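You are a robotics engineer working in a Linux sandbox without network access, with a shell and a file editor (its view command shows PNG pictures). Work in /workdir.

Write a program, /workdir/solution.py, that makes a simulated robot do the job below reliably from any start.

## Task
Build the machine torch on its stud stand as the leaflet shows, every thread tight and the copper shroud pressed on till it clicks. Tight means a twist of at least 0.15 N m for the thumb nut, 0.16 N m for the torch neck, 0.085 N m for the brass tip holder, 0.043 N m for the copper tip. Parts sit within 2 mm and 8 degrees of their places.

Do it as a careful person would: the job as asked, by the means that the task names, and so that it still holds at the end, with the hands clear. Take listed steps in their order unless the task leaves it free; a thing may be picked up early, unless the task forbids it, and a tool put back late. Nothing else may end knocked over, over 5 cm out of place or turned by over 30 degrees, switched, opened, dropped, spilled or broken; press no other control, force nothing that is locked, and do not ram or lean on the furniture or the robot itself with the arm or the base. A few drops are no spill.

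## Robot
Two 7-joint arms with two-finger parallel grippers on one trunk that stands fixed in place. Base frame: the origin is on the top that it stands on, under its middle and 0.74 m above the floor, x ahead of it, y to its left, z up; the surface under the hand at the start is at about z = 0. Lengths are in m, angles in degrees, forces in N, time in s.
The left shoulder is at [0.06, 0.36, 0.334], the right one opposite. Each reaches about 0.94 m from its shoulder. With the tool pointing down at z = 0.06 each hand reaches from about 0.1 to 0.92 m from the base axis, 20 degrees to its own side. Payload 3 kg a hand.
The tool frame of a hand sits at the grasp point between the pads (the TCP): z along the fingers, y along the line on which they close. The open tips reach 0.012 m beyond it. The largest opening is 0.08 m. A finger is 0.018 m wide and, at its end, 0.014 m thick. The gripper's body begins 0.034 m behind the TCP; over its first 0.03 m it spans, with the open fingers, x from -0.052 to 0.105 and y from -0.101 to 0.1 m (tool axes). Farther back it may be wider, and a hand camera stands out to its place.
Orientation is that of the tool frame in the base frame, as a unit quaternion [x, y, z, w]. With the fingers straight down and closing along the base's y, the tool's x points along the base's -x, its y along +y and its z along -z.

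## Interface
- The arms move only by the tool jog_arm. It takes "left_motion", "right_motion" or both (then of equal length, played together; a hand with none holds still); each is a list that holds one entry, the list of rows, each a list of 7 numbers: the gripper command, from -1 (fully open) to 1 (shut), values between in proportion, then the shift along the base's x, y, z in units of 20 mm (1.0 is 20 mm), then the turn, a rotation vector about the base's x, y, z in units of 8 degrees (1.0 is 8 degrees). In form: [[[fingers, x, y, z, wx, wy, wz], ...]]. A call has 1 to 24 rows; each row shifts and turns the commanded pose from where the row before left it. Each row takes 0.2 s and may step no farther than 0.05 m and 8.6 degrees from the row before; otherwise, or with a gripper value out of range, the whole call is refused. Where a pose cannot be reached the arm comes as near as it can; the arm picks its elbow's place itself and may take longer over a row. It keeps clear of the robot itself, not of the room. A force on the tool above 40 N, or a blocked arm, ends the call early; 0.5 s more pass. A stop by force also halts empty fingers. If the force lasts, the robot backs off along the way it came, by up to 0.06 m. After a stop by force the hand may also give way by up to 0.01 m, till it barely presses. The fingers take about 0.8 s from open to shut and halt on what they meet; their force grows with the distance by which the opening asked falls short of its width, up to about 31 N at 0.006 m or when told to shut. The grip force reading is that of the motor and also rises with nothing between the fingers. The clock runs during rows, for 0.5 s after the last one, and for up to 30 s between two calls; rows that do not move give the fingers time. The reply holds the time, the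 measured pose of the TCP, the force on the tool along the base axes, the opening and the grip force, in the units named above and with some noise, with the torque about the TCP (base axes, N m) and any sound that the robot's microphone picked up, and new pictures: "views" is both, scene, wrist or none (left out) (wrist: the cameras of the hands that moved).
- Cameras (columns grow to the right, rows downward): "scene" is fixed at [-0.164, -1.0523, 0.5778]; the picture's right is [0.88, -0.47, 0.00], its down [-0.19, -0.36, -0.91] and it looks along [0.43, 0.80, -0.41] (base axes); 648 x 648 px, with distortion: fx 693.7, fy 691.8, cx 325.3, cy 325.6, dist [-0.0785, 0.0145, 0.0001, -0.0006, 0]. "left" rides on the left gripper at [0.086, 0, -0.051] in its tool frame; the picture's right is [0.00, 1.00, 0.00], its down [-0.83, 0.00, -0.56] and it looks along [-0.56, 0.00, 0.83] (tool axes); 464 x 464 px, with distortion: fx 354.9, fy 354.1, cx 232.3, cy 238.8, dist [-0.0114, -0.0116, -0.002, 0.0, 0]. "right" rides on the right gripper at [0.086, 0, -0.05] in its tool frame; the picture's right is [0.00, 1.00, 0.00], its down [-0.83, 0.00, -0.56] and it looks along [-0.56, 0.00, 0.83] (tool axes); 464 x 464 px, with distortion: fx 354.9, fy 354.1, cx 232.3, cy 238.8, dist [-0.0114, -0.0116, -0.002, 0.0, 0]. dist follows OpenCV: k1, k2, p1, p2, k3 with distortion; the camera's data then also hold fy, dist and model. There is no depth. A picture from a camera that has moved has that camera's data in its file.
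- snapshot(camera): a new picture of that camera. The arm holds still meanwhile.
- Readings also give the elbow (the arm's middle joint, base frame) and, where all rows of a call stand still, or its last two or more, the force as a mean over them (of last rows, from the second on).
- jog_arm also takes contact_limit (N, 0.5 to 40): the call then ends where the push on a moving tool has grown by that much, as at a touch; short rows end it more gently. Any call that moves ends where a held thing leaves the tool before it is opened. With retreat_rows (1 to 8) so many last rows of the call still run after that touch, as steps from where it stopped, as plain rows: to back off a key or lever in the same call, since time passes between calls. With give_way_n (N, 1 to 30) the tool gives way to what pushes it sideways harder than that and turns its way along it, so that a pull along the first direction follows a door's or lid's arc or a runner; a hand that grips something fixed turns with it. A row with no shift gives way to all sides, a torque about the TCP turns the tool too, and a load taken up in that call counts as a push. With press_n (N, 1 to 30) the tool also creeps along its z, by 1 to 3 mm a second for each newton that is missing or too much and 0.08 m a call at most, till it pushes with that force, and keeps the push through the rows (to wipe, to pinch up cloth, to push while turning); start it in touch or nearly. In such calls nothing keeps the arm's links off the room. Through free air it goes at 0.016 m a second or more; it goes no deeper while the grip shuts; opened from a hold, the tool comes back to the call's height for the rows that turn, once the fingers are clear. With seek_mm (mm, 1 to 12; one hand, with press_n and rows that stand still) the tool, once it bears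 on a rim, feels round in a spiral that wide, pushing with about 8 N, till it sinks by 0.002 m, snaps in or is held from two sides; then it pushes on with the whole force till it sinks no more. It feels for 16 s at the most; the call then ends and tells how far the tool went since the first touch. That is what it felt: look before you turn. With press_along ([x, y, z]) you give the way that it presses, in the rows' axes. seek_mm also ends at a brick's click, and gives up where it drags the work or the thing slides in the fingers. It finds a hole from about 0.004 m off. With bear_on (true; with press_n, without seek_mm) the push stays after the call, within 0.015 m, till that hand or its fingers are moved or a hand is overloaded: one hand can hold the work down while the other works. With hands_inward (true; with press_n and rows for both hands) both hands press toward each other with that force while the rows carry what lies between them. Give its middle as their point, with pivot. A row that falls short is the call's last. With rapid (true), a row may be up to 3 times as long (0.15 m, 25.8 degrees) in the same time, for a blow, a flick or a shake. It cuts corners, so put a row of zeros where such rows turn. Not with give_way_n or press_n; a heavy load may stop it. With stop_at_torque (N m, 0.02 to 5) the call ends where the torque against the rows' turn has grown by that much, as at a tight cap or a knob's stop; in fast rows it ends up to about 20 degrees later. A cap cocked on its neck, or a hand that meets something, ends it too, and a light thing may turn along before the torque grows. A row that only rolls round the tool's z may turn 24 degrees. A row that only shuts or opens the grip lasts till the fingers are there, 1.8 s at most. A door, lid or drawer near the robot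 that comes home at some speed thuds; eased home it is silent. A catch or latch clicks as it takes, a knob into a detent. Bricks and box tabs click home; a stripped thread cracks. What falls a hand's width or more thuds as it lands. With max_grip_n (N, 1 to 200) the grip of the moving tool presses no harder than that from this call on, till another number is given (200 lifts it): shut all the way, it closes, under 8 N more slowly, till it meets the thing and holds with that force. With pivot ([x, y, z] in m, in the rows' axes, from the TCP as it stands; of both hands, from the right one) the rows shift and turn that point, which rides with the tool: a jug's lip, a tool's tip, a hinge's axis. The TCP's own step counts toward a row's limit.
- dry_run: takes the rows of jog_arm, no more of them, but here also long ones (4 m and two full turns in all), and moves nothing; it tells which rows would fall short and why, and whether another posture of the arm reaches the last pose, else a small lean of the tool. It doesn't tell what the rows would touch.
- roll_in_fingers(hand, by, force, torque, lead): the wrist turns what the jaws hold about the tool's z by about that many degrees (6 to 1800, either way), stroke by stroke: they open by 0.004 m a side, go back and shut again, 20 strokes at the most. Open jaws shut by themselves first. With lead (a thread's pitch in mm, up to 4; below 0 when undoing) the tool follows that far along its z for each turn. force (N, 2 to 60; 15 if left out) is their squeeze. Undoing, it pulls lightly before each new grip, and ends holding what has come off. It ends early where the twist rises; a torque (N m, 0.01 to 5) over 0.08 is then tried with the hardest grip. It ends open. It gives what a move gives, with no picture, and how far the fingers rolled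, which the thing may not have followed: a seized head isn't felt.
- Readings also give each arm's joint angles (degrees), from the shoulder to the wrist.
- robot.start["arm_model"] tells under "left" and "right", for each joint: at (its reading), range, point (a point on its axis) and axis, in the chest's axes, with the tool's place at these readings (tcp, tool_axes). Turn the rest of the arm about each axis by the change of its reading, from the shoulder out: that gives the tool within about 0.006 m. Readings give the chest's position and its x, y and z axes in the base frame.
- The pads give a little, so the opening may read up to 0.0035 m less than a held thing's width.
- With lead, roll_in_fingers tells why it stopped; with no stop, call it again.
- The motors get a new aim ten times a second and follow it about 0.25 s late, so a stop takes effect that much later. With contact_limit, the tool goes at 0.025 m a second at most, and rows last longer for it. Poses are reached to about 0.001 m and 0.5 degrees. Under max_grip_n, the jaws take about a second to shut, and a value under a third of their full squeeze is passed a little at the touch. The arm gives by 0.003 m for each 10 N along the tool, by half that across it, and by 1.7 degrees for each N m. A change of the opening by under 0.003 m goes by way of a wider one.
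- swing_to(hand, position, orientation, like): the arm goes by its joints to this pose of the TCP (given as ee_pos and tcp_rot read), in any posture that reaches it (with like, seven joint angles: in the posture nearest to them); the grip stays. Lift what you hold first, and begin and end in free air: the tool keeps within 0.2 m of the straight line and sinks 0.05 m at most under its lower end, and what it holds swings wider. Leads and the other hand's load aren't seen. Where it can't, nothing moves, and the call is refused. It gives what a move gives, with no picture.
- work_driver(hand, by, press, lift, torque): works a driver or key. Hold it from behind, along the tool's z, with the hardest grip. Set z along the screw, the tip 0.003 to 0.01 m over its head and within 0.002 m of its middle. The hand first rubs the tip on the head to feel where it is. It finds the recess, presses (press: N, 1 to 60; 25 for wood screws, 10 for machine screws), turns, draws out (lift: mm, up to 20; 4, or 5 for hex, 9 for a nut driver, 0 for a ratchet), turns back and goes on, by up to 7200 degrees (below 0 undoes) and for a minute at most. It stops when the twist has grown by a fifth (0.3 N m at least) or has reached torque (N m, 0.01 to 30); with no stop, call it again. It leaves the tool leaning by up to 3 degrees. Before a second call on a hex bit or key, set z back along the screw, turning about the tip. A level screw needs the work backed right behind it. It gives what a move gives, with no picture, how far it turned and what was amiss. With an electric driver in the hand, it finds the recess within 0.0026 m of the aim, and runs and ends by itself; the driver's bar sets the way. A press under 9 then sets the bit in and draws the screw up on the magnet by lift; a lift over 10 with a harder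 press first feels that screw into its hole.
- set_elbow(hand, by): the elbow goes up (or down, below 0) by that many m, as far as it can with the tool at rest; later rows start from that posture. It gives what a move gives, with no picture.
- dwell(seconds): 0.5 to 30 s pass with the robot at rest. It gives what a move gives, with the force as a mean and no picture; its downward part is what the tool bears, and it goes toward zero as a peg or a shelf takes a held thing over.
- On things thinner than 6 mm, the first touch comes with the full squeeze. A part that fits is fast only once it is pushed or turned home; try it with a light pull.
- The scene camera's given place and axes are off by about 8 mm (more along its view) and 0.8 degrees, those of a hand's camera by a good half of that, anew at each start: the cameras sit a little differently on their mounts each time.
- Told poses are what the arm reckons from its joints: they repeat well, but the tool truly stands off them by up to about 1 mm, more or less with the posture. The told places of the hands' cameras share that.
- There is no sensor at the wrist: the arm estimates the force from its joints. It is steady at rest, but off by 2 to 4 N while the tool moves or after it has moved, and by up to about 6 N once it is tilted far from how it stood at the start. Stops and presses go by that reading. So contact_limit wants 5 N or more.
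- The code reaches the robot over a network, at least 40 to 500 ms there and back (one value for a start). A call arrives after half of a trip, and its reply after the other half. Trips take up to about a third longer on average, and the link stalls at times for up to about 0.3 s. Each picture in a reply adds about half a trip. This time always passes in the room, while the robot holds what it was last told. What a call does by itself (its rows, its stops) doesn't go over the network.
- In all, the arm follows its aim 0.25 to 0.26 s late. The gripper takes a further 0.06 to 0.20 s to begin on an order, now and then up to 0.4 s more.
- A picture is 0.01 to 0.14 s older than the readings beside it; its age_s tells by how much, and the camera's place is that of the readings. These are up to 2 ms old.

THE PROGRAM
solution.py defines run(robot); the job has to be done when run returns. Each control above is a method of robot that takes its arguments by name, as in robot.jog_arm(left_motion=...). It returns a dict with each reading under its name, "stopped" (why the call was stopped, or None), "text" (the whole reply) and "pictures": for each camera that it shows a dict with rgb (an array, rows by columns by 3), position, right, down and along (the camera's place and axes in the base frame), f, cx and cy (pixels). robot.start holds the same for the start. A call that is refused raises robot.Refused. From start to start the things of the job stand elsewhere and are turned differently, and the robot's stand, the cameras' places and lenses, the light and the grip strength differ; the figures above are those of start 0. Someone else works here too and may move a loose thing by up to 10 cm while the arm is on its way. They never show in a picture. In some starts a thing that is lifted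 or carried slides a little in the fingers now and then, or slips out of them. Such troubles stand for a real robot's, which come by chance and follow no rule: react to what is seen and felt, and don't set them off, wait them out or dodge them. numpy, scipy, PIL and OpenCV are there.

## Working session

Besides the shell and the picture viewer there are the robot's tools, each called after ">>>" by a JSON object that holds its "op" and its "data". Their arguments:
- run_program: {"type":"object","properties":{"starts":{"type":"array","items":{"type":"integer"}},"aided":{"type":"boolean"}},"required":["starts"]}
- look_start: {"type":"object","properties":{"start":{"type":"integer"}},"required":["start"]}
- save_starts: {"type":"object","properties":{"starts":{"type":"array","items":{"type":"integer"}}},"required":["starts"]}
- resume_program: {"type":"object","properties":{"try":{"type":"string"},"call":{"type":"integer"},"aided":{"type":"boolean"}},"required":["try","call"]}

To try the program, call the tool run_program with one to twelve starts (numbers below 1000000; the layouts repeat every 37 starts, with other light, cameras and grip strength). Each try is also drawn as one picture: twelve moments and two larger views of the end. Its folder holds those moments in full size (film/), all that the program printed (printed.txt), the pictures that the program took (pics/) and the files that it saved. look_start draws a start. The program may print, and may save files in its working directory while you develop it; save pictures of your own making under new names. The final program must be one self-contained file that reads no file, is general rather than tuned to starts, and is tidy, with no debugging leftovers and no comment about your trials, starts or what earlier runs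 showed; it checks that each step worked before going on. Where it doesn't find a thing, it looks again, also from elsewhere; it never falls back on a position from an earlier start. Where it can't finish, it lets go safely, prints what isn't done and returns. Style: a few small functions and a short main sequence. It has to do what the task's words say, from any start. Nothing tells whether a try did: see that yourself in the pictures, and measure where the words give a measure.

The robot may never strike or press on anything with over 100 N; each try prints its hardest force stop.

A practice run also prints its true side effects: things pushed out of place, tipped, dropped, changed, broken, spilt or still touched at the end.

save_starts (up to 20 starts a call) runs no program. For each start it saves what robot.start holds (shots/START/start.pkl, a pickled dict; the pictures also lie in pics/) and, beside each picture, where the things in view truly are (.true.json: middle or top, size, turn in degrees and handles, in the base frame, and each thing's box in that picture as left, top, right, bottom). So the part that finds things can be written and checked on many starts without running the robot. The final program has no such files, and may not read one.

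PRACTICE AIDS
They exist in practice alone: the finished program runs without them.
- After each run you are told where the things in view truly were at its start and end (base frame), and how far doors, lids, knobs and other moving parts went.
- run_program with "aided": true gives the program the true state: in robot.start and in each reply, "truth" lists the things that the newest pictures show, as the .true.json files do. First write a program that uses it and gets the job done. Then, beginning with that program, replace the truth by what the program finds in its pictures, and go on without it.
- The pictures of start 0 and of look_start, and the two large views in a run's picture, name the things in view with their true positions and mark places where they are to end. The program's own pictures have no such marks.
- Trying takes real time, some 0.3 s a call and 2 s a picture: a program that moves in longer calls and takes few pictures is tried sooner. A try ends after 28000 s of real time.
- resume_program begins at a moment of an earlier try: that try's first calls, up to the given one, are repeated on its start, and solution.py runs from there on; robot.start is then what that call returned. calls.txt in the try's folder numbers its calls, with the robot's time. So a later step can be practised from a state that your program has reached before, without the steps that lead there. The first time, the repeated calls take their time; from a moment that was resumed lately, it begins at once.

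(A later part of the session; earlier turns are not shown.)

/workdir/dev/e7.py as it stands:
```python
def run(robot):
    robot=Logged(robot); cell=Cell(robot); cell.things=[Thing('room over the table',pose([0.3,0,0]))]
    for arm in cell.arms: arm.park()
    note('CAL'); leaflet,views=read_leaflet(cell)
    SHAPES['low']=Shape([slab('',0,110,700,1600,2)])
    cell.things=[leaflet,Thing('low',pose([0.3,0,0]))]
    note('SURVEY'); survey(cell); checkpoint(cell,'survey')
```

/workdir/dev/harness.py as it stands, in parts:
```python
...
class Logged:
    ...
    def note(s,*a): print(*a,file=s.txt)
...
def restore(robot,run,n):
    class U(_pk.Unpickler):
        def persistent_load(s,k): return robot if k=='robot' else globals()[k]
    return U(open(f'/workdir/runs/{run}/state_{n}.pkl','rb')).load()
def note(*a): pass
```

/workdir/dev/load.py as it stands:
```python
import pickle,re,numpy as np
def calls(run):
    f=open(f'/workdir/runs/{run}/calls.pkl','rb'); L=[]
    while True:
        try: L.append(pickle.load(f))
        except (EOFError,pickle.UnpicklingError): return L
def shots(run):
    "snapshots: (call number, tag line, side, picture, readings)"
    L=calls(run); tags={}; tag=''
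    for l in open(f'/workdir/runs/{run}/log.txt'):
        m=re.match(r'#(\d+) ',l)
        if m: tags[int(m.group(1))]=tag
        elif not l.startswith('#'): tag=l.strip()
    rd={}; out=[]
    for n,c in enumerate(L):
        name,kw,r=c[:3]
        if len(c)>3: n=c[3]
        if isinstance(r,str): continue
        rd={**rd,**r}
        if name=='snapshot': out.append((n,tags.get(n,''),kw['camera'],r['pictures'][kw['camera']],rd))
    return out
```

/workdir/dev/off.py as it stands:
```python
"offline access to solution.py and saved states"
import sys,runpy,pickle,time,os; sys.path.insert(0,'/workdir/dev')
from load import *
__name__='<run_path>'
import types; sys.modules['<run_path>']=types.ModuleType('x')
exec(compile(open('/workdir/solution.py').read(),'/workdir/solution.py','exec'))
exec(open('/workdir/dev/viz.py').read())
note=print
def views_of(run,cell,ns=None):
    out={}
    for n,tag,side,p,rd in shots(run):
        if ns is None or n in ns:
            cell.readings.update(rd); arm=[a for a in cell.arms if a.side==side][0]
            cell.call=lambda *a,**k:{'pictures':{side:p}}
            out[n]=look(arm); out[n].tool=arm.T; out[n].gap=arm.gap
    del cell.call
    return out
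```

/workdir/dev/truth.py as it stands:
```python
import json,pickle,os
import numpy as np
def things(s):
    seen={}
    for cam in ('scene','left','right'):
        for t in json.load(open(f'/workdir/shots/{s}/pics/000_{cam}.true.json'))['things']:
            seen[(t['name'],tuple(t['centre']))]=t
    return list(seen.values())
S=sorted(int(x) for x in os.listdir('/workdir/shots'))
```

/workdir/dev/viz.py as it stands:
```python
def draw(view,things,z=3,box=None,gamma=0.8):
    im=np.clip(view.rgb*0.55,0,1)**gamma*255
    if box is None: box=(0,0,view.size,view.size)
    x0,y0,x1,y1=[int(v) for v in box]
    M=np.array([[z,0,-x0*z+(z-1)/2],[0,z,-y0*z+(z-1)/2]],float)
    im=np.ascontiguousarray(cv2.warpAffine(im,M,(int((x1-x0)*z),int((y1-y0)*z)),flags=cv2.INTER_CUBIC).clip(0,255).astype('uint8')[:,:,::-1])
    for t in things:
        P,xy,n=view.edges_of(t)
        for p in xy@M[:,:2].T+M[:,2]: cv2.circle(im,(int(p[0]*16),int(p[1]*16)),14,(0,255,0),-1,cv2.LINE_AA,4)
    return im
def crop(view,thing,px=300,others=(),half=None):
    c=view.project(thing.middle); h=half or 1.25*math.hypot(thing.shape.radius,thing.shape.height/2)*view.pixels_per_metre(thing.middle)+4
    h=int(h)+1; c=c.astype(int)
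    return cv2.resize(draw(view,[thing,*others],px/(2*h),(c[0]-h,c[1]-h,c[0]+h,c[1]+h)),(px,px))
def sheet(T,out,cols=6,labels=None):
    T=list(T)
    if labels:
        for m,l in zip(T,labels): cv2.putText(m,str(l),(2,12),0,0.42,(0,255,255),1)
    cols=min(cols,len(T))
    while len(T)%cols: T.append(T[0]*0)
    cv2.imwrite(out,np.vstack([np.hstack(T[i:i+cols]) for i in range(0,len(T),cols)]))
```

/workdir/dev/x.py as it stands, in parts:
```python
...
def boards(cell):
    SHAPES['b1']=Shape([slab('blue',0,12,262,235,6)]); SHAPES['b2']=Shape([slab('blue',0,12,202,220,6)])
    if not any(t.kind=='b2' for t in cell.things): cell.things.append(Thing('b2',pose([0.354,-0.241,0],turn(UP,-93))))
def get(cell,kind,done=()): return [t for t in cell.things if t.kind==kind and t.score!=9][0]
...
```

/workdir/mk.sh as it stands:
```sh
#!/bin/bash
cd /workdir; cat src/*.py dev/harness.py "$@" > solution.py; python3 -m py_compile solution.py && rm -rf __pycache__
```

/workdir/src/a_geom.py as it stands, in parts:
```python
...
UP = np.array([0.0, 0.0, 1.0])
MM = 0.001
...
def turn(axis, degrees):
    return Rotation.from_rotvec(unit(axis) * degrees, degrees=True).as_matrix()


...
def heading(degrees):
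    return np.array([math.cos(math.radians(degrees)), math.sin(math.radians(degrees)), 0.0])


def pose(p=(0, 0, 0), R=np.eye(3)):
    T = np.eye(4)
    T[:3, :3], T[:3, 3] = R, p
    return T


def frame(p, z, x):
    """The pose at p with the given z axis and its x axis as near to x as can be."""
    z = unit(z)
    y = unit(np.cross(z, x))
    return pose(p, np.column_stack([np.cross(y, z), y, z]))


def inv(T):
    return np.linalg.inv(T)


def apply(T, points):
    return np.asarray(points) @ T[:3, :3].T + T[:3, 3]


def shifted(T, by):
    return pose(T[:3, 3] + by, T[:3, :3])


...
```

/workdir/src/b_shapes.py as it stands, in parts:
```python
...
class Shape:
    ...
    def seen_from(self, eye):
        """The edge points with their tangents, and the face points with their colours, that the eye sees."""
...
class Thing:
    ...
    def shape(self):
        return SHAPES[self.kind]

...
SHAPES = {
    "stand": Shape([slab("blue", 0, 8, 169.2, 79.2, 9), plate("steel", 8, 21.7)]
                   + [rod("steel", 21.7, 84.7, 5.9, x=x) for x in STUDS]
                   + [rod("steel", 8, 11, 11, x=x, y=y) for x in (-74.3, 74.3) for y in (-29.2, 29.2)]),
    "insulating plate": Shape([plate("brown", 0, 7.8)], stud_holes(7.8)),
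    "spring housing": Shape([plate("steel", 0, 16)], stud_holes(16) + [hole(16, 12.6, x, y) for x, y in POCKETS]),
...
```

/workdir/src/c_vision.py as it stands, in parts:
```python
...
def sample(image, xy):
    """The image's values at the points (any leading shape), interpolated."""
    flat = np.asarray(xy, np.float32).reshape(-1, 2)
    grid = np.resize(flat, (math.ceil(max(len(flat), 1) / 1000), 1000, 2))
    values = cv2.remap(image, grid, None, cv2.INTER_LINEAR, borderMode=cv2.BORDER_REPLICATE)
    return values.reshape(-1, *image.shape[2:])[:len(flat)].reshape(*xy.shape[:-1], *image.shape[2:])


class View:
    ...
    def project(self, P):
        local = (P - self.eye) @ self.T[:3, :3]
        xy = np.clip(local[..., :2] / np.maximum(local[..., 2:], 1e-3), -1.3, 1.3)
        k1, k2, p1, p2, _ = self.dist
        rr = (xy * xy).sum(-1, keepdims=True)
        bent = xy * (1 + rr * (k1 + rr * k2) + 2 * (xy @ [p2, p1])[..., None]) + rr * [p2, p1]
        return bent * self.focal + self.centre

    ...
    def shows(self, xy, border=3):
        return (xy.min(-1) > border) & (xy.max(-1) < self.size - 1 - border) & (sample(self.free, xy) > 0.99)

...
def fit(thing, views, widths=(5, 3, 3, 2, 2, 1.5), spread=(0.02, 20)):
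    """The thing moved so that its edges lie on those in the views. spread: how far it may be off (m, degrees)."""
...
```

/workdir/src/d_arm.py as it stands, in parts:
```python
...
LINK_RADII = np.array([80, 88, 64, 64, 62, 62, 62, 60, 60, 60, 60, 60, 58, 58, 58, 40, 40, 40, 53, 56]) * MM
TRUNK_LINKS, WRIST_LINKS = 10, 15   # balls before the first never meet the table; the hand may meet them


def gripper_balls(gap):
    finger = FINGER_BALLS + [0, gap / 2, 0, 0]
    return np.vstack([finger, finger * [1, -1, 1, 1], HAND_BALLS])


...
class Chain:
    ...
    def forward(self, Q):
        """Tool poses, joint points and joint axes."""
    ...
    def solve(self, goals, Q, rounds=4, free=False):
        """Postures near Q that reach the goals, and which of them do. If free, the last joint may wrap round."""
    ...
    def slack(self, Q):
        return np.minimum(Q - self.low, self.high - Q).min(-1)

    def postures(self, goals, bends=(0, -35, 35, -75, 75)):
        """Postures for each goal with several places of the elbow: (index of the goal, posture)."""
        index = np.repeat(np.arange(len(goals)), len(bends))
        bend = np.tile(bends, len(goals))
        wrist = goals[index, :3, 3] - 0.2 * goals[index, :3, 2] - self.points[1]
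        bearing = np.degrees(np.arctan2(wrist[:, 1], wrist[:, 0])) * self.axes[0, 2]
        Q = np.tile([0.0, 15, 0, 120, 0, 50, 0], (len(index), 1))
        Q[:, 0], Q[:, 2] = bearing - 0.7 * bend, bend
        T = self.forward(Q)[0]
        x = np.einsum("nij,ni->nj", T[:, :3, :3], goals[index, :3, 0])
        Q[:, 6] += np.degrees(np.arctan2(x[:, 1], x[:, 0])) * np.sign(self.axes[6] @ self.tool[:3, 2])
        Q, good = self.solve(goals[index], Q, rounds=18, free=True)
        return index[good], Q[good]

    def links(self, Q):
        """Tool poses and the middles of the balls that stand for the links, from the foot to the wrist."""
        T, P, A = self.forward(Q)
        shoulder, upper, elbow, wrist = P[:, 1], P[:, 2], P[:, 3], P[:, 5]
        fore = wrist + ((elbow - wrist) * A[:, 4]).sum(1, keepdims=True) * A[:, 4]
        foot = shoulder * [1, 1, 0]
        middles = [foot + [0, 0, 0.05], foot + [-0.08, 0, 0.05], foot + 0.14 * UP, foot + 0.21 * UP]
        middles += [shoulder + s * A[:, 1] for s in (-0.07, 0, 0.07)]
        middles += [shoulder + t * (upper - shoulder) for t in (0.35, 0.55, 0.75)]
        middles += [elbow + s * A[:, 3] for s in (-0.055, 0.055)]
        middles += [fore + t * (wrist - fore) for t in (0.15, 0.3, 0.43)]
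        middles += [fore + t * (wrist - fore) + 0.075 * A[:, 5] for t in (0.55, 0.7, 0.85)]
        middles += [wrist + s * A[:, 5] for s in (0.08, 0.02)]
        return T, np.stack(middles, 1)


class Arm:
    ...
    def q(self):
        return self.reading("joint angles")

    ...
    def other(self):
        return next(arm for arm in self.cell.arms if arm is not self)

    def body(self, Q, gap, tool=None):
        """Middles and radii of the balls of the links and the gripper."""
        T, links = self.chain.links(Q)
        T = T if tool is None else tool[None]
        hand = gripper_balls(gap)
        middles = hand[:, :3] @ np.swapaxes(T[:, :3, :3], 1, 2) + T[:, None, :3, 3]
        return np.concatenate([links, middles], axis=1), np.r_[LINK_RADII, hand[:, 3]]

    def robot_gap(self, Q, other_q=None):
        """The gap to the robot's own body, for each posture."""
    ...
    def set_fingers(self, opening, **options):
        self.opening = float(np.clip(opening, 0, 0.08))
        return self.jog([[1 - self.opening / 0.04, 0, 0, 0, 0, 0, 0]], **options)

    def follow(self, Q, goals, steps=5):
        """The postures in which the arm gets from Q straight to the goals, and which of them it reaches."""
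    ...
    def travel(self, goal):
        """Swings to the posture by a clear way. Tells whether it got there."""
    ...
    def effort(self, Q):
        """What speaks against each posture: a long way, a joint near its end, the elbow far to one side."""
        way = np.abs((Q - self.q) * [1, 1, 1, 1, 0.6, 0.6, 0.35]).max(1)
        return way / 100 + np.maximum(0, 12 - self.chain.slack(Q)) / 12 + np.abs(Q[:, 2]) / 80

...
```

```bash
cd /workdir; cat > /tmp/t1.py <<'EOF'
exec(open('/workdir/dev/off.py').read())
cell,ex=restore(None,'019_start24',671); L,R=cell.arms; cell.things=[]
rng=np.random.default_rng(0)
def many(arm,T,n=300):
    Q=rng.uniform(arm.chain.low+5,arm.chain.high-5,(n,7))
    Q,good=arm.chain.solve(np.tile(T,(n,1,1)),Q,rounds=60,free=True)
    return Q[good]
cell.readings['left_joint angles']=[-130,0,0,120,0,60,-45.]
R.opening=0.03
for r,b,tilt,up in ((0.12,0,25,0),(0.12,0,40,1),(0.16,0,0,0),(0.16,0,20,0),(0.16,0,30,1),(0.2,0,0,0),(0.25,0,0,0),(0.3,0,0,0)):
    T=frame(R.foot+heading(b)*r+0.02*UP,turn([0,1,0],tilt)@-UP,[-1 if up else 1,0,0])
    Q=many(R,T); 
    if not len(Q): print(r,tilt,up,'none'); continue
    g=R.robot_gap(Q); s=R.chain.slack(Q); low=R.chain.links(Q)[1][:,10:,2].min(1)
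    print(r,tilt,up,len(Q))
    for k in np.argsort(-(np.minimum(g,0.03)*1000+np.minimum(s,15)+100*np.minimum(low,0.1)))[:5]: print('   ',Q[k].round(),round(g[k]*1000),round(s[k]),round(low[k],2))
EOF
python3 /tmp/t1.py
```

```text
0.12 25 0 5
    [-24.  34.  32. 157. 142. -24.  47.] 12 9 0.16
    [ 153.  -35. -144.  158.  137.  -25.   52.] 12 8 0.16
    [  14.   33.  -20.  154. -157.  -21.  -29.] 12 7 0.18
    [  39.   41.  -48.  161. -121.  -31.  -69.] 12 2 0.2
    [  11.   32.  -15.  154. -162.  -21.  -22.] 12 2 0.18
0.12 40 1 96
    [-116.   85.   62.  167.  -85.  104.   53.] -1 7 0.22
    [-115.   84.   62.  167.  -84.  103.   53.] -1 7 0.22
    [  66.  -82. -118.  167.  -83.  100.   53.] -1 7 0.22
    [  73.  -69. -117.  167.  -78.   87.   51.] -1 7 0.22
    [  74.  -67. -117.  167.  -77.   85.   51.] -1 7 0.22
0.16 0 0 30
    [ 23.  16.  -6. 167. 150.   4.  48.] 27 7 0.23
    [ 24.  16.  -7. 167. 149.   4.  49.] 27 7 0.23
    [ -16.   16.    3.  166. -157.    2.  -36.] 27 7 0.23
    [ -15.   16.    3.  166. -158.    2.  -34.] 27 6 0.23
    [ -15.   17.    3.  165. -158.    2.  -34.] 27 6 0.23
0.16 20 0 6
    [  15.   31.  -21.  152. -155.  -22.  -30.] 46 9 0.19
    [ 151.  -34. -142.  155.  135.  -25.   53.] 46 8 0.17
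    [-151.  -34.  142.  155. -135.  -25.  -53.] 46 8 0.2
    [ 145.  -36. -135.  157.  127.  -28.   62.] 46 5 0.18
    [  36.   37.  -46.  157. -125.  -28.  -63.] 46 5 0.21
0.16 30 1 93
    [ 93.  40. -63. 169.  67.  53. -44.] 22 5 0.2
    [ 90.  37. -62. 169.  65.  50. -43.] 22 5 0.2
    [ 90.  37. -62. 169.  65.  50. -43.] 22 5 0.2
    [ 88.  34. -61. 170.  63.  47. -42.] 22 4 0.21
    [-93. -34. 119. 170.  62.  47. -41.] 22 4 0.21
0.2 0 0 40
    [ 10.  18.   3. 160. 148.  -2.  45.] 67 14 0.23
    [ 10.  18.   3. 160. 147.  -2.  46.] 67 14 0.23
    [ 11.  18.   3. 161. 146.  -2.  47.] 67 13 0.23
    [ 11.  18.   3. 161. 146.  -2.  48.] 67 13 0.23
    [ 11.  18.   3. 161. 146.  -2.  48.] 67 13 0.23
0.25 0 0 116
    [   1.   21.  -16.  156. -126.   -7.  -68.] 107 18 0.23
    [  -0.   20.  -16.  158. -119.   -6.  -76.] 95 16 0.23
    [ -1.  20.  17. 157. 123.  -7.  71.] 116 17 0.23
    [   2.   22.  -14.  153. -141.   -8.  -49.] 116 21 0.23
    [  1.  20.  16. 158. 118.  -6.  78.] 116 16 0.23
0.3 0 0 109
    [  12.   27.  -21.  143. -141.  -15.  -46.] 166 18 0.23
    [-25.  28.  37. 149. 114. -18.  74.] 166 15 0.23
    [ -74.   31.   51.  160.  -90.   23. -116.] 49 14 0.23
    [ -65.   26.   44.  160.  -88.   18. -116.] 54 14 0.23
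    [ -65.   26.   44.  160.  -88.   18. -116.] 55 14 0.23
```

```bash
cd /workdir; python3 - <<'EOF'
import re
s=open('src/d_arm.py').read()
a=s.index("    def postures(self, goals, bends"); b=s.index("    def links(self, Q):")
s=s[:a]+'''    def postures(self, goals, seeds=ELBOWS):
        """Postures for each goal, one from each seed that leads there: (index of the goal, posture)."""
        index = np.repeat(np.arange(len(goals)), len(seeds))
        wrist = goals[index, :3, 3] - 0.2 * goals[index, :3, 2] - self.points[1]
        Q = np.tile(seeds, (len(goals), 1))
        Q[:, 0] += np.degrees(np.arctan2(wrist[:, 1], wrist[:, 0])) * self.axes[0, 2]
        T = self.forward(Q)[0]
        x = np.einsum("nij,ni->nj", T[:, :3, :3], goals[index, :3, 0])
        Q[:, 6] += np.degrees(np.arctan2(x[:, 1], x[:, 0])) * np.sign(self.axes[6] @ self.tool[:3, 2])
        Q, good = self.solve(goals[index], Q, rounds=18, free=True)
        return index[good], Q[good]

'''+s[b:]
s=s.replace('''def gripper_balls(gap):''','''ELBOWS = np.array([[-0.7 * bend, 15, bend, 120, 0, 50, 0] for bend in (0, -35, 35, -75, 75)]
                  + [[side * 10, 25, side * 10, 150, side * 145, -10, 0] for side in (-1, 1)])   # wrist turned over


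def gripper_balls(gap):''').replace("TRUNK_LINKS, WRIST_LINKS = 10, 15   # balls before the first never meet the table; the hand may meet them\n\n\n","TRUNK_LINKS, WRIST_LINKS = 10, 15   # balls before the first never meet the table; the hand may meet them\n")
open('src/d_arm.py','w').write(s)
EOF
cat > dev/e9.py <<'EOF'
def run(robot):
    robot=Logged(robot,671); cell,ex=restore(robot,'019_start24',671); L,R=cell.arms; boards(cell)
    L.set_fingers(0.03); R.set_fingers(0.03); out=[]
    for arm in (L,R):
        note(arm.other.travel(np.array([-150,5,0,120,0,60,-45.])))
        for b,z,tilt,up,yaw in ((0,.02,0,0,0),(0,.02,25,0,0),(0,.03,33,0,0),(0,.065,50,0,0),(0,.02,40,1,0),(0,.02,25,0,35),(45,.02,25,0,0),(70,.02,25,0,0),(-30,.02,25,0,0),(0,.02,0,0,50)):
            Rz=turn(UP,b+yaw); ori=Rz@frame([0,0,0],turn([0,1,0],tilt)@-UP,[-1 if up else 1,0,0])[:3,:3]
            T=pose(R.foot+heading(b)*0.185+(z+0.04)*UP,ori)
            i,Q=arm.chain.postures(T[None]); ok=False
            c=arm.effort(Q)-np.minimum(arm.robot_gap(Q),0.04)*100 if len(Q) else []
            for k in np.argsort(c)[:3]:
                if arm.travel(Q[k]): ok=True; break
            if not ok: note('no go',arm.side,b,z,tilt,up,yaw,len(Q)); continue
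            T=arm.T; g=1-arm.opening/0.04
            rows=[[g,0,0,-2,0,0,0]]+[[g,*(-heading(b)*0.2).tolist(),0,0,0]]*23
            r=robot.dry_run(**{arm.side+'_motion':[rows]}); import re
            m=re.search(r'\(row (\d+): ([^;]*)',r['text']); n=int(m.group(1)) if m else 25
            G=shifted(T,-0.04*UP-heading(b)*0.004*(n-1.5))
            trail,good=arm.follow(arm.q[None],G[None],12); q=trail[0,-1]
            P,rr=arm.body(q,arm.opening,G); Po,ro=R.body(R.q if arm is L else q,0.03)
            D=np.linalg.norm(P[0,16:,None]-Po[0][None,:9],axis=-1)-rr[16:,None]-ro[:9]
            note('PROBE',arm.side,b,z,tilt,up,yaw,'row',n,m and m.group(2),'r',round(np.linalg.norm((G[:2,3]-R.foot[:2]))*1000),'gap',round(D.min()*1000),np.add(np.unravel_index(D.argmin(),D.shape),(16,0)),q.round(),good,r['text'][-70:] if m else '')
            out.append((arm.side,G,q,R.q,m and m.group(2)))
    import pickle; pickle.dump(out,open('probes.pkl','wb'))
EOF
./mk.sh dev/x.py dev/e9.py
```

```text
(no output)
```

>>> {"op": "resume_program", "data": {"try": "019_start24", "call": 671}}

```text
start 24: the program ran to its end; ended at 1238 s after 46 calls; force stops 0; side effects: none; picture: runs/022_start24/film.png
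truly, at the start (base frame, m): insulating plate middle [0.26, 0.215, 0.023], turned -90.0 degrees; spring housing middle [0.17, 0.107, 0.008], turned 95.0 degrees; die spring middle [0.367, 0.13, 0.012], turned 51.0 degrees; die spring middle [0.485, 0.312, 0.012], turned -151.0 degrees; die spring middle [0.365, 0.439, 0.012], turned 25.0 degrees; die spring middle [0.249, 0.441, 0.012], turned 112.0 degrees; neck plate middle [0.335, 0.269, 0.031], turned -84.0 degrees; insulator ring middle [0.186, 0.001, 0.005], turned 175.0 degrees; gas diffuser middle [0.369, -0.297, 0.022], turned 152.0 degrees; thumb nut middle [0.352, -0.052, 0.008], turned -20.0 degrees; thumb nut middle [0.43, -0.044, 0.008], turned 2.0 degrees; torch neck middle [0.191, -0.06, 0.043], turned -162.0 degrees; brass tip holder middle [0.413, -0.263, 0.024], turned -171.0 degrees; copper tip middle [0.189, -0.147, 0.015], turned -98.0 degrees; copper shroud middle [0.189, -0.24, 0.029], turned -60.0 degrees; leaflet middle [0.635, 0.037, 0.133], turned -94.0 degrees
truly, at the end (base frame, m): insulating plate middle [0.29, 0.019, 0.026], turned -90.0 degrees; spring housing middle [0.29, 0.021, 0.038], turned -90.0 degrees; neck plate middle [0.29, 0.019, 0.065], turned -91.0 degrees; thumb nut middle [0.352, -0.052, 0.008], turned -20.0 degrees; thumb nut middle [0.29, -0.028, 0.076], turned -7.0 degrees; torch neck middle [0.29, 0.019, 0.115], turned 107.0 degrees; copper tip middle [0.29, 0.019, 0.181], turned -31.0 degrees; copper shroud middle [0.29, 0.019, 0.169], turned 126.0 degrees; blue neck board middle [0.354, -0.243, 0.011], turned -94.0 degrees
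```

```bash
cd /workdir; r=$(ls runs | tail -1); grep -v "^#[0-9]" runs/$r/log.txt | cut -c1-260; grep STOP runs/$r/log.txt | cut -c1-300
```

```text
True
PROBE left 0 0.02 0 0 0 row 10 the arm would meet the robot's body r 151 gap 18 [116   0] [ 56.  64.  32.  73. -37.  52. -85.] [ True] 4 m and 0.0 degrees; no clear posture reaches the last pose from here)
PROBE left 0 0.02 25 0 0 row 16 the arm would meet the robot's body r 127 gap 19 [116   0] [  71.   63.    5.   67.   22.   60. -119.] [ True] 4 m and 0.0 degrees; no clear posture reaches the last pose from here)
PROBE left 0 0.03 33 0 0 row 18 the arm would meet the robot's body r 119 gap 23 [116   0] [  70.   64.    5.   64.   29.   66. -123.] [ True] 4 m and 0.0 degrees; no clear posture reaches the last pose from here)
PROBE left 0 0.065 50 0 0 row 1 the arm is stretched r 188 gap 94 [55  0] [  55.   83.   30.   33.   15.   90. -118.] [False] 2 m and 0.0 degrees; no clear posture reaches the last pose from here)
PROBE left 0 0.02 40 1 0 row 12 the arm would meet the robot's body r 143 gap 22 [120   2] [70. 71. -1. 53. 39. 76. 53.] [ True] 4 m and 0.0 degrees; no clear posture reaches the last pose from here)
PROBE left 0 0.02 25 0 35 row 15 the arm would meet the robot's body r 130 gap 19 [114   0] [ 49.  62.  33.  85.  -8.  33. -73.] [ True] 4 m and 0.0 degrees; no clear posture reaches the last pose from here)
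PROBE left 45 0.02 25 0 0 row 15 the arm would meet the robot's body r 130 gap 22 [116   0] [  75.   42.    7.  111.   50.   20. -102.] [ True] 4 m and 0.0 degrees; no clear posture reaches the last pose from here)
PROBE left 70 0.02 25 0 0 row 15 the arm would meet the robot's body r 131 gap 22 [116   0] [ 63.  41.  21. 126.   5.  -7. -38.] [ True] 4 m and 0.0 degrees; no clear posture reaches the last pose from here)
no go left -30 0.02 25 0 0 0
PROBE left 0 0.02 0 0 50 row 4 the arm would meet the robot's body r 174 gap 21 [72  0] [ 55.  65.  31.  72. -36.  53. -37.] [ True] 4 m and 0.0 degrees; no clear posture reaches the last pose from here)
True
no go right 0 0.02 0 0 0 0
no go right 0 0.02 25 0 0 0
PROBE right 0 0.03 33 0 0 row 13 joint 4, 7 at its end (1 is at the shoulder) r 139 gap 41 [116   0] [ -15.    5.   13.  172.   -4.   30. -178.] [False] 5 m and 0.0 degrees; no clear posture reaches the last pose from here)
PROBE right 0 0.065 50 0 0 row 19 the arm would meet the robot's body r 115 gap 22 [29  0] [ -14.    5.   13.  171.   -2.   54. -179.] [ True] 4 m and 0.0 degrees; no clear posture reaches the last pose from here)
PROBE right 0 0.02 40 1 0 row 13 the arm would meet the robot's body r 139 gap 18 [120   2] [ -0.  13.   0. 171.  -0.  36.  -0.] [ True] 4 m and 0.0 degrees; no clear posture reaches the last pose from here)
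no go right 0 0.02 25 0 35 0
no go right 45 0.02 25 0 0 0
no go right 70 0.02 25 0 0 0
no go right -30 0.02 25 0 0 0
no go right 0 0.02 0 0 50 0
```

```bash
cd /workdir; cat > /tmp/t1.py <<'EOF'
exec(open('/workdir/dev/off.py').read())
cell,ex=restore(None,'019_start24',671); L,R=cell.arms; cell.things=[]
rng=np.random.default_rng(0)
def many(arm,T,n=300):
    Q=rng.uniform(arm.chain.low+5,arm.chain.high-5,(n,7))
    Q,good=arm.chain.solve(np.tile(T,(n,1,1)),Q,rounds=60,free=True)
    return Q[good]
cell.readings['left_joint angles']=[-130,0,0,120,0,60,-45.]
R.opening=0.03
for r,b,tilt,up in ((0.185,0,25,0),(0.185,0,0,0),(0.185,0,0,1),(0.185,0,25,1)):
  for z in (0.02,0.06):
    T=frame(R.foot+heading(b)*r+z*UP,turn([0,1,0],tilt)@-UP,[-1 if up else 1,0,0])
    Q=many(R,T); print(r,z,tilt,up,len(Q),R.chain.postures(T[None])[1].round())
    if not len(Q): continue
    g=R.robot_gap(Q); s=R.chain.slack(Q); low=R.chain.links(Q)[1][:,10:,2].min(1)
    for k in np.argsort(-(np.minimum(g,0.03)*1000+np.minimum(s,15)+100*np.minimum(low,0.1)))[:3]: print('   ',Q[k].round(),round(g[k]*1000),round(s[k]),round(low[k],2))
EOF
python3 /tmp/t1.py
```

```text
0.185 0.02 25 0 64 [[ -84.   30.   60.  169.  -62.   41. -139.]
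 [  15.   35.  -18.  143. -161.  -30.  -22.]
 [ -15.   35.   18.  143.  161.  -30.   22.]]
    [  15.   35.  -18.  143. -161.  -30.  -22.] 76 3 0.18
    [  60.   16.  -45.  172.   39.   27. -206.] 76 2 0.23
    [ 122.  -16. -136.  172.  -38.   27. -155.] 14 2 0.24
0.185 0.06 25 0 11 []
    [  63.  -86. -105.  169.  -84.   99. -128.] -15 5 0.28
    [-114.   73.   77.  169.  -79.   86. -129.] -17 5 0.28
    [-113.   66.   78.  169.  -76.   80. -131.] -18 5 0.28
0.185 0.02 0 0 32 [[ -12.   17.   -0.  162. -152.   -0.  -41.]
 [  12.   17.    0.  162.  152.   -0.   41.]
 [ -13.   17.   -0.  162. -151.   -0.  -42.]
 [  13.   17.    0.  162.  151.   -0.   42.]]
    [ 12.  17.   0. 162. 152.  -0.  41.] 52 12 0.23
    [ -13.   17.   -0.  162. -151.   -0.  -42.] 52 12 0.23
    [ -13.   17.   -0.  162. -151.   -0.  -42.] 52 12 0.23
0.185 0.06 0 0 8 []
    [ 155.   -9. -139.  167.  139.   -9.   56.] 61 7 0.27
    [-155.   -9.  138.  167. -139.   -9.  -57.] 41 7 0.27
    [  13.    9.  -23.  163. -158.   -9.  -31.] 61 6 0.27
0.185 0.02 0 1 34 [[  12.   17.    0.  162.  152.   -0. -139.]
 [  13.   17.    0.  162.  151.   -0. -138.]]
    [  12.   18.    1.  162.  152.   -0. -139.] -7 12 0.23
    [  12.   17.    0.  162.  152.   -0. -139.] -7 12 0.23
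    [  12.   17.    0.  162.  152.   -0. -139.] -7 12 0.23
0.185 0.06 0 1 7 []
    [ -15.    9.   26.  164.  155.   -9. -145.] 8 9 0.27
    [ 148.   -9. -128.  169.  129.   -9. -110.] 8 5 0.27
    [ 160.   -9. -146.  165.  146.   -9. -133.] 8 4 0.27
0.185 0.02 25 1 108 [[  84.   30.  -60.  169.   62.   41.  -41.]
 [ -84.   30.   60.  169.  -62.   41.   41.]
 [  15.   35.  -18.  143. -161.  -30. -202.]
 [ -15.   35.   18.  143.  161.  -30. -158.]]
    [ 95.  44. -65. 168.  73.  54. -47.] 31 6 0.21
    [-89. -38. 116. 168.  69.  48. -45.] 35 6 0.21
    [-93. -33. 118. 169.  65.  43. -43.] 35 5 0.21
0.185 0.06 25 1 34 []
    [108.  38. -83. 172.  60.  55. -40.] 30 2 0.25
    [107.  34. -84. 172.  57.  51. -38.] 38 2 0.26
    [108.  41. -82. 171.  62.  57. -41.] 21 3 0.25
```

```bash
cd /workdir; cat > dev/data.py <<'EOF'
"survey data: cell, views, truth"
import glob,json
sys.path.insert(0,'/workdir/dev')
import truth as _truth
def survey_data(run,tags=('SURVEY',)):
    st=sorted(glob.glob(f'/workdir/runs/{run}/state_*.pkl'),key=lambda f:int(f.split('_')[-1][:-4]))[0]
    cell,ex=restore(None,run,int(st.split('_')[-1][:-4]))
    S=[s for s in shots(run) if s[1].startswith(tags)]
    for arm in cell.arms:
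        px=np.concatenate([s[3]['rgb'][:340:4,::4].reshape(-1,3) for s in S if s[2]==arm.side]).astype(float)+1
        m=np.median(px,0)
        for k in range(4):
            d=np.log(px/m); near=(np.ptp(d,axis=1)<0.3/(k+1))&(np.abs(d[:,1])<0.4); m=np.median(px[near],0)
        arm.white=m
    V=views_of(run,cell,[s[0] for s in S])
    seen={}
    for c in calls(run):
        for t in c[2].get('truth',[]): seen[(t['name'],tuple(t['centre']))]=t
    for t in _truth.things(int(run.split('start')[1])%37): seen.setdefault((t['name'],tuple(t['centre'])),t)
    return cell,list(V.values()),list(seen.values())
RUNS=[os.path.basename(r) for r in sorted(glob.glob('/workdir/runs/020_*'))]
EOF
./mk.sh dev/x.py dev/e7.py
cat > /tmp/t2.py <<'EOF'
exec(open('/workdir/dev/off.py').read()); exec(open('/workdir/dev/data.py').read())
import collections
C=collections.defaultdict(list); mos=[]
for run in RUNS:
    cell,V,TR=survey_data(run); print(run,[a.white for a in cell.arms],len(TR),[round(float(np.median(v.rgb[...,1][np.ptp(v.rgb,axis=2)<0.1])),2) for v in V])
    for t in TR:
        if t['name'] in SHAPES and t['name']!='leaflet' and t['tilt']<3:
            th=fit(Thing(t['name'],pose([*t['centre'][:2],t['foot_top_z'][0]],turn(UP,t['yaw']))),V,(2,2,1.5),(0.001,3))
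            for v in V:
                _,_,sk,col=th.shape.seen_from(apply(inv(th.T),v.eye)); xy=v.project(apply(th.T,sk)); ok=v.shows(xy)
                if ok.sum()<5: continue
                c=v.project(th.middle); xy=c+(xy-c)*0.8
                for k in set(col[ok]): C[t['name'].split()[-1]+' '+k].append(sample(v.rgb,xy[ok&(col==k)]))
    for name in ('blue plate board','blue neck board'):
        b=[t for t in TR if t['name']==name][0]; B=pose([*b['centre'][:2],0],turn(UP,b['yaw'])); print(name,b['size'],b['yaw'],b['foot_top_z'])
        g=np.stack(np.meshgrid(np.arange(-150,150),np.arange(150,-150,-1),[21 if 'neck' in name else 21]),-1)[:,:,0]*MM
        P=apply(B,g); st=[]
        for v in V:
            xy=v.project(P); im=sample(v.rgb,xy); im[~v.shows(xy)]=np.nan; st.append(im)
        mos.append((np.clip(np.nan_to_num(np.nanmedian(st,0))*0.6,0,1)**0.8*255).astype('uint8')[:,:,::-1].copy())
sheet(mos[::2]+mos[1::2],'/tmp/a.png',4)
pickle.dump({k:np.vstack(v) for k,v in C.items()},open('/tmp/cols.pkl','wb'))
for k in sorted(C):
    x=np.log(np.vstack(C[k])+0.05); f=np.column_stack([x[:,1],x[:,0]-x[:,1],x[:,1]-x[:,2]])
    print(f'{k:20s}',len(f),*[np.percentile(f[:,i],[10,50,90]).round(2) for i in range(3)])
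EOF
python3 /tmp/t2.py 2>&1 | grep -v Warn
```

```text
020_start0 [array([104., 108., 105.]), array([131., 125., 115.])] 18 [0.88, 0.93, 0.93, 0.68, 0.83, 0.96, 1.18, 0.91, 0.86, 0.93, 1.07, 1.15, 0.88, 0.89]
blue plate board [0.262, 0.235, 0.025] -93.0 [0.0, 0.025]
blue neck board [0.202, 0.22, 0.022] -93.0 [0.0, 0.022]
020_start1 [array([111., 104.,  95.]), array([104., 105.,  99.])] 19 [0.99, 0.97, 0.8, 0.84, 1.0, 0.97, 1.04, 0.94, 0.88, 0.94, 1.0, 0.94, 0.97, 0.96]
blue plate board [0.262, 0.235, 0.025] -90.0 [0.0, 0.025]
blue neck board [0.202, 0.22, 0.022] -99.0 [0.0, 0.022]
020_start10 [array([111., 110., 104.]), array([112., 111., 103.])] 18 [0.93, 0.99, 0.92, 0.81, 0.96, 1.02, 0.97, 0.86, 0.88, 0.93, 1.03, 1.08, 0.9, 0.96]
blue plate board [0.262, 0.235, 0.025] -86.0 [0.0, 0.025]
blue neck board [0.202, 0.22, 0.022] -91.0 [0.0, 0.022]
020_start27 [array([104., 103.,  97.]), array([146., 144., 135.])] 18 [1.0, 0.94, 0.96, 0.9, 0.96, 1.03, 1.17, 0.95, 0.86, 1.03, 0.96, 1.03, 0.89, 0.85]
blue plate board [0.262, 0.235, 0.025] -90.0 [0.0, 0.025]
blue neck board [0.202, 0.22, 0.022] -82.0 [0.0, 0.022]
020_start31 [array([114., 106.,  96.]), array([133., 134., 127.])] 18 [0.93, 0.93, 0.99, 0.86, 1.03, 1.0, 1.07, 0.82, 0.87, 1.06, 1.0, 0.92, 0.94, 0.91]
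blue plate board [0.262, 0.235, 0.025] -87.0 [0.0, 0.025]
blue neck board [0.202, 0.22, 0.022] -94.0 [0.0, 0.022]
020_start34 [array([111., 108., 103.]), array([138., 134., 125.])] 18 [1.04, 0.95, 0.92, 0.85, 1.07, 0.96, 0.99, 0.85, 0.98, 0.99, 0.97, 0.98, 0.86, 0.96]
blue plate board [0.262, 0.235, 0.025] -91.0 [0.0, 0.025]
blue neck board [0.202, 0.22, 0.022] -90.0 [0.0, 0.022]
020_start35 [array([113., 107.,  97.]), array([129., 124., 115.])] 18 [0.97, 0.95, 0.95, 0.76, 0.92, 0.99, 1.13, 0.83, 0.83, 1.04, 1.01, 1.13, 0.8, 0.94]
blue plate board [0.262, 0.235, 0.025] -90.0 [0.0, 0.025]
blue neck board [0.202, 0.22, 0.022] -89.0 [0.0, 0.022]
020_start8 [array([116., 117., 113.]), array([130., 126., 116.])] 18 [0.86, 0.9, 1.04, 0.83, 0.91, 0.81, 1.09, 0.89, 0.96, 0.95, 1.04, 1.11, 0.89, 0.87]
blue plate board [0.262, 0.235, 0.025] -90.0 [0.0, 0.025]
blue neck board [0.202, 0.22, 0.022] -92.0 [0.0, 0.022]
diffuser white       1269 [-0.67 -0.08  0.25] [-0.03 -0.01  0.01] [-0.06 -0.02  0.  ]
holder brass         1873 [-1.01 -0.41 -0.16] [-0.01  0.13  0.16] [0.17 0.45 0.58]
housing steel        3063 [-0.41  0.06  0.45] [-0.03 -0.02 -0.01] [-0.08 -0.06 -0.05]
neck black           466 [-1.57 -1.36 -0.69] [-0.07 -0.02  0.01] [-0.14 -0.06 -0.  ]
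neck brass           831 [-1.05 -0.54  0.14] [0.08 0.14 0.17] [0.23 0.55 0.7 ]
neck steel           350 [-0.45 -0.22  0.26] [-0.03 -0.01  0.01] [-0.07 -0.02  0.  ]
nut steel            2114 [-0.53 -0.18  0.08] [-0.05 -0.01 -0.  ] [-0.1  -0.04 -0.02]
plate black          4031 [-1.47 -1.23 -0.77] [-0.05 -0.01  0.02] [-0.08 -0.05 -0.02]
plate brass          345 [-0.82 -0.36  0.14] [0.12 0.15 0.17] [0.45 0.57 0.68]
plate brown          7649 [-0.94 -0.72 -0.52] [0.33 0.41 0.47] [0.12 0.22 0.32]
ring red             1471 [-1.52 -0.97 -0.75] [0.75 0.88 0.98] [0.03 0.08 0.13]
shroud copper        4674 [-1.14 -0.81 -0.52] [0.28 0.38 0.43] [0.09 0.29 0.39]
spring yellow        4692 [-0.82 -0.36 -0.04] [0.18 0.23 0.26] [0.53 0.91 1.28]
tip copper           1064 [-0.85 -0.61 -0.23] [0.23 0.36 0.42] [0.11 0.28 0.38]
```

View /tmp/a.png

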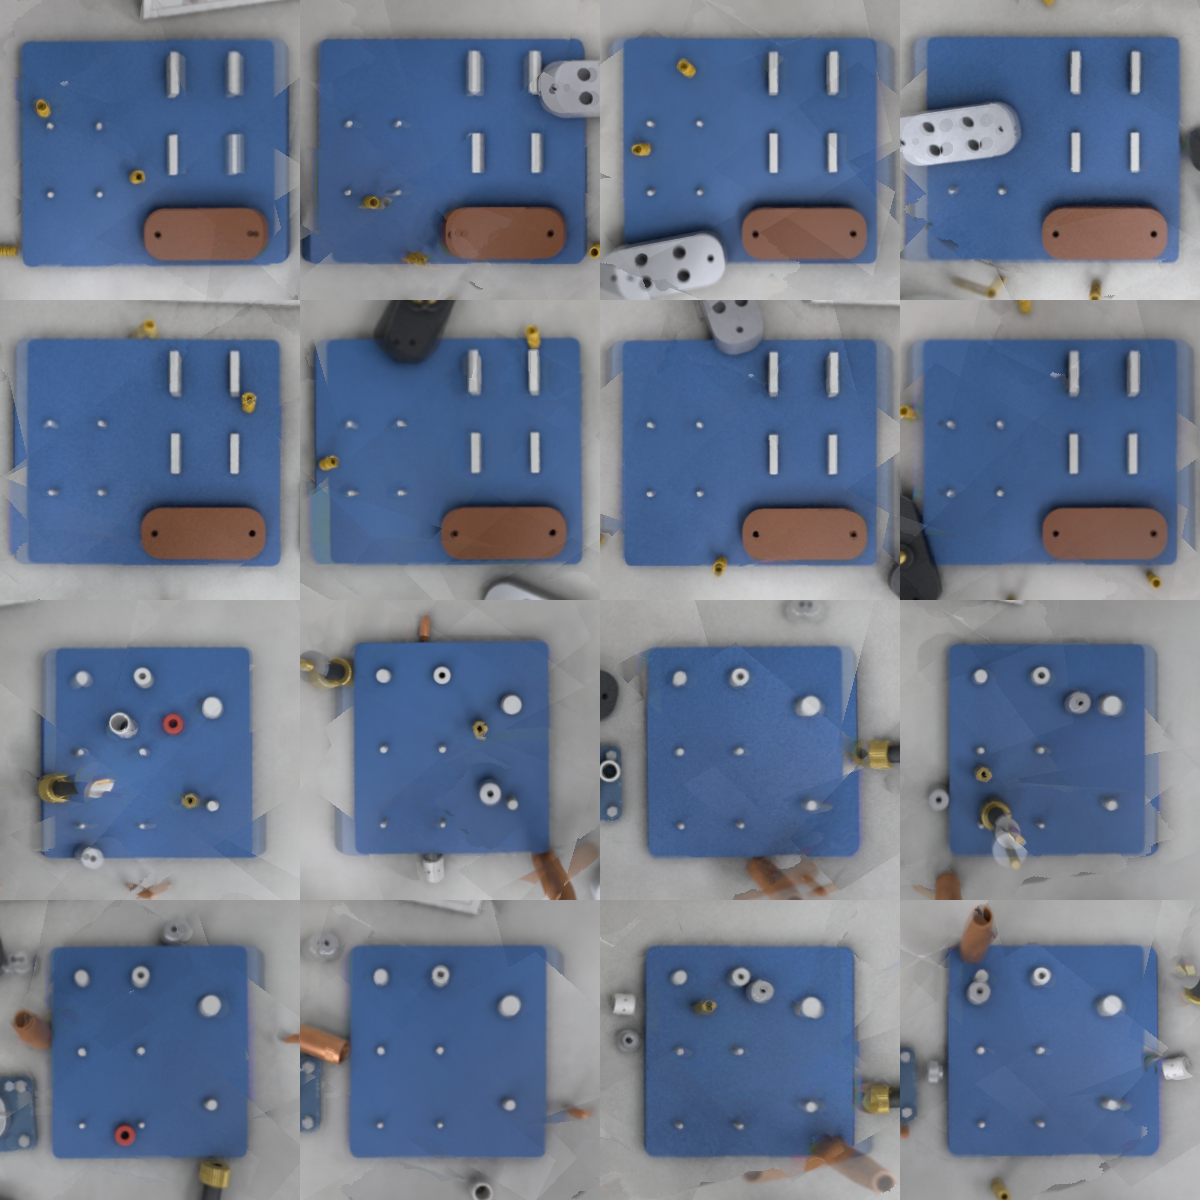

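```bash
cd /workdir; cat > /tmp/t3.py <<'EOF'
exec(open('/workdir/dev/off.py').read()); exec(open('/workdir/dev/data.py').read())
rows=[]
for run in RUNS:
    cell,V,TR=survey_data(run); T=[]
    ts=[t for t in TR if t['name'] in('thumb nut','gas diffuser','spring housing')][:4]
    for t in ts:
        c=np.array(t['centre']); vs=[v for v in V if v.shows(v.project(c[None]),25)[0]]
        if not vs: T+=[np.zeros((130,130,3),'uint8')]*3; continue
        v=vs[len(vs)//2]; x,y=v.project(c).astype(int); 
        t0=v.tones[...,0]; ch=cv2.GaussianBlur(v.tones[...,2]/t0,(0,0),1.2)
        g=np.sqrt(sum((cv2.Sobel(v.tones,-1,*d)**2).sum(2) for d in((1,0),(0,1))))/4
        for im in (v.rgb*140,np.dstack([128-ch*2500]*3),np.dstack([g*g/(g*g+0.036**2)*255]*3)):
            T.append(cv2.resize(cv2.getRectSubPix(np.clip(im,0,255).astype('uint8'),(65,65),(float(x),float(y))),(130,130))[:,:,::-1].copy())
    while len(T)<12: T.append(T[0]*0)
    rows+=T
sheet(rows,'/tmp/a.png',12)
EOF
python3 /tmp/t3.py 2>&1 | grep -v Warn
```

```text
(no output)
```

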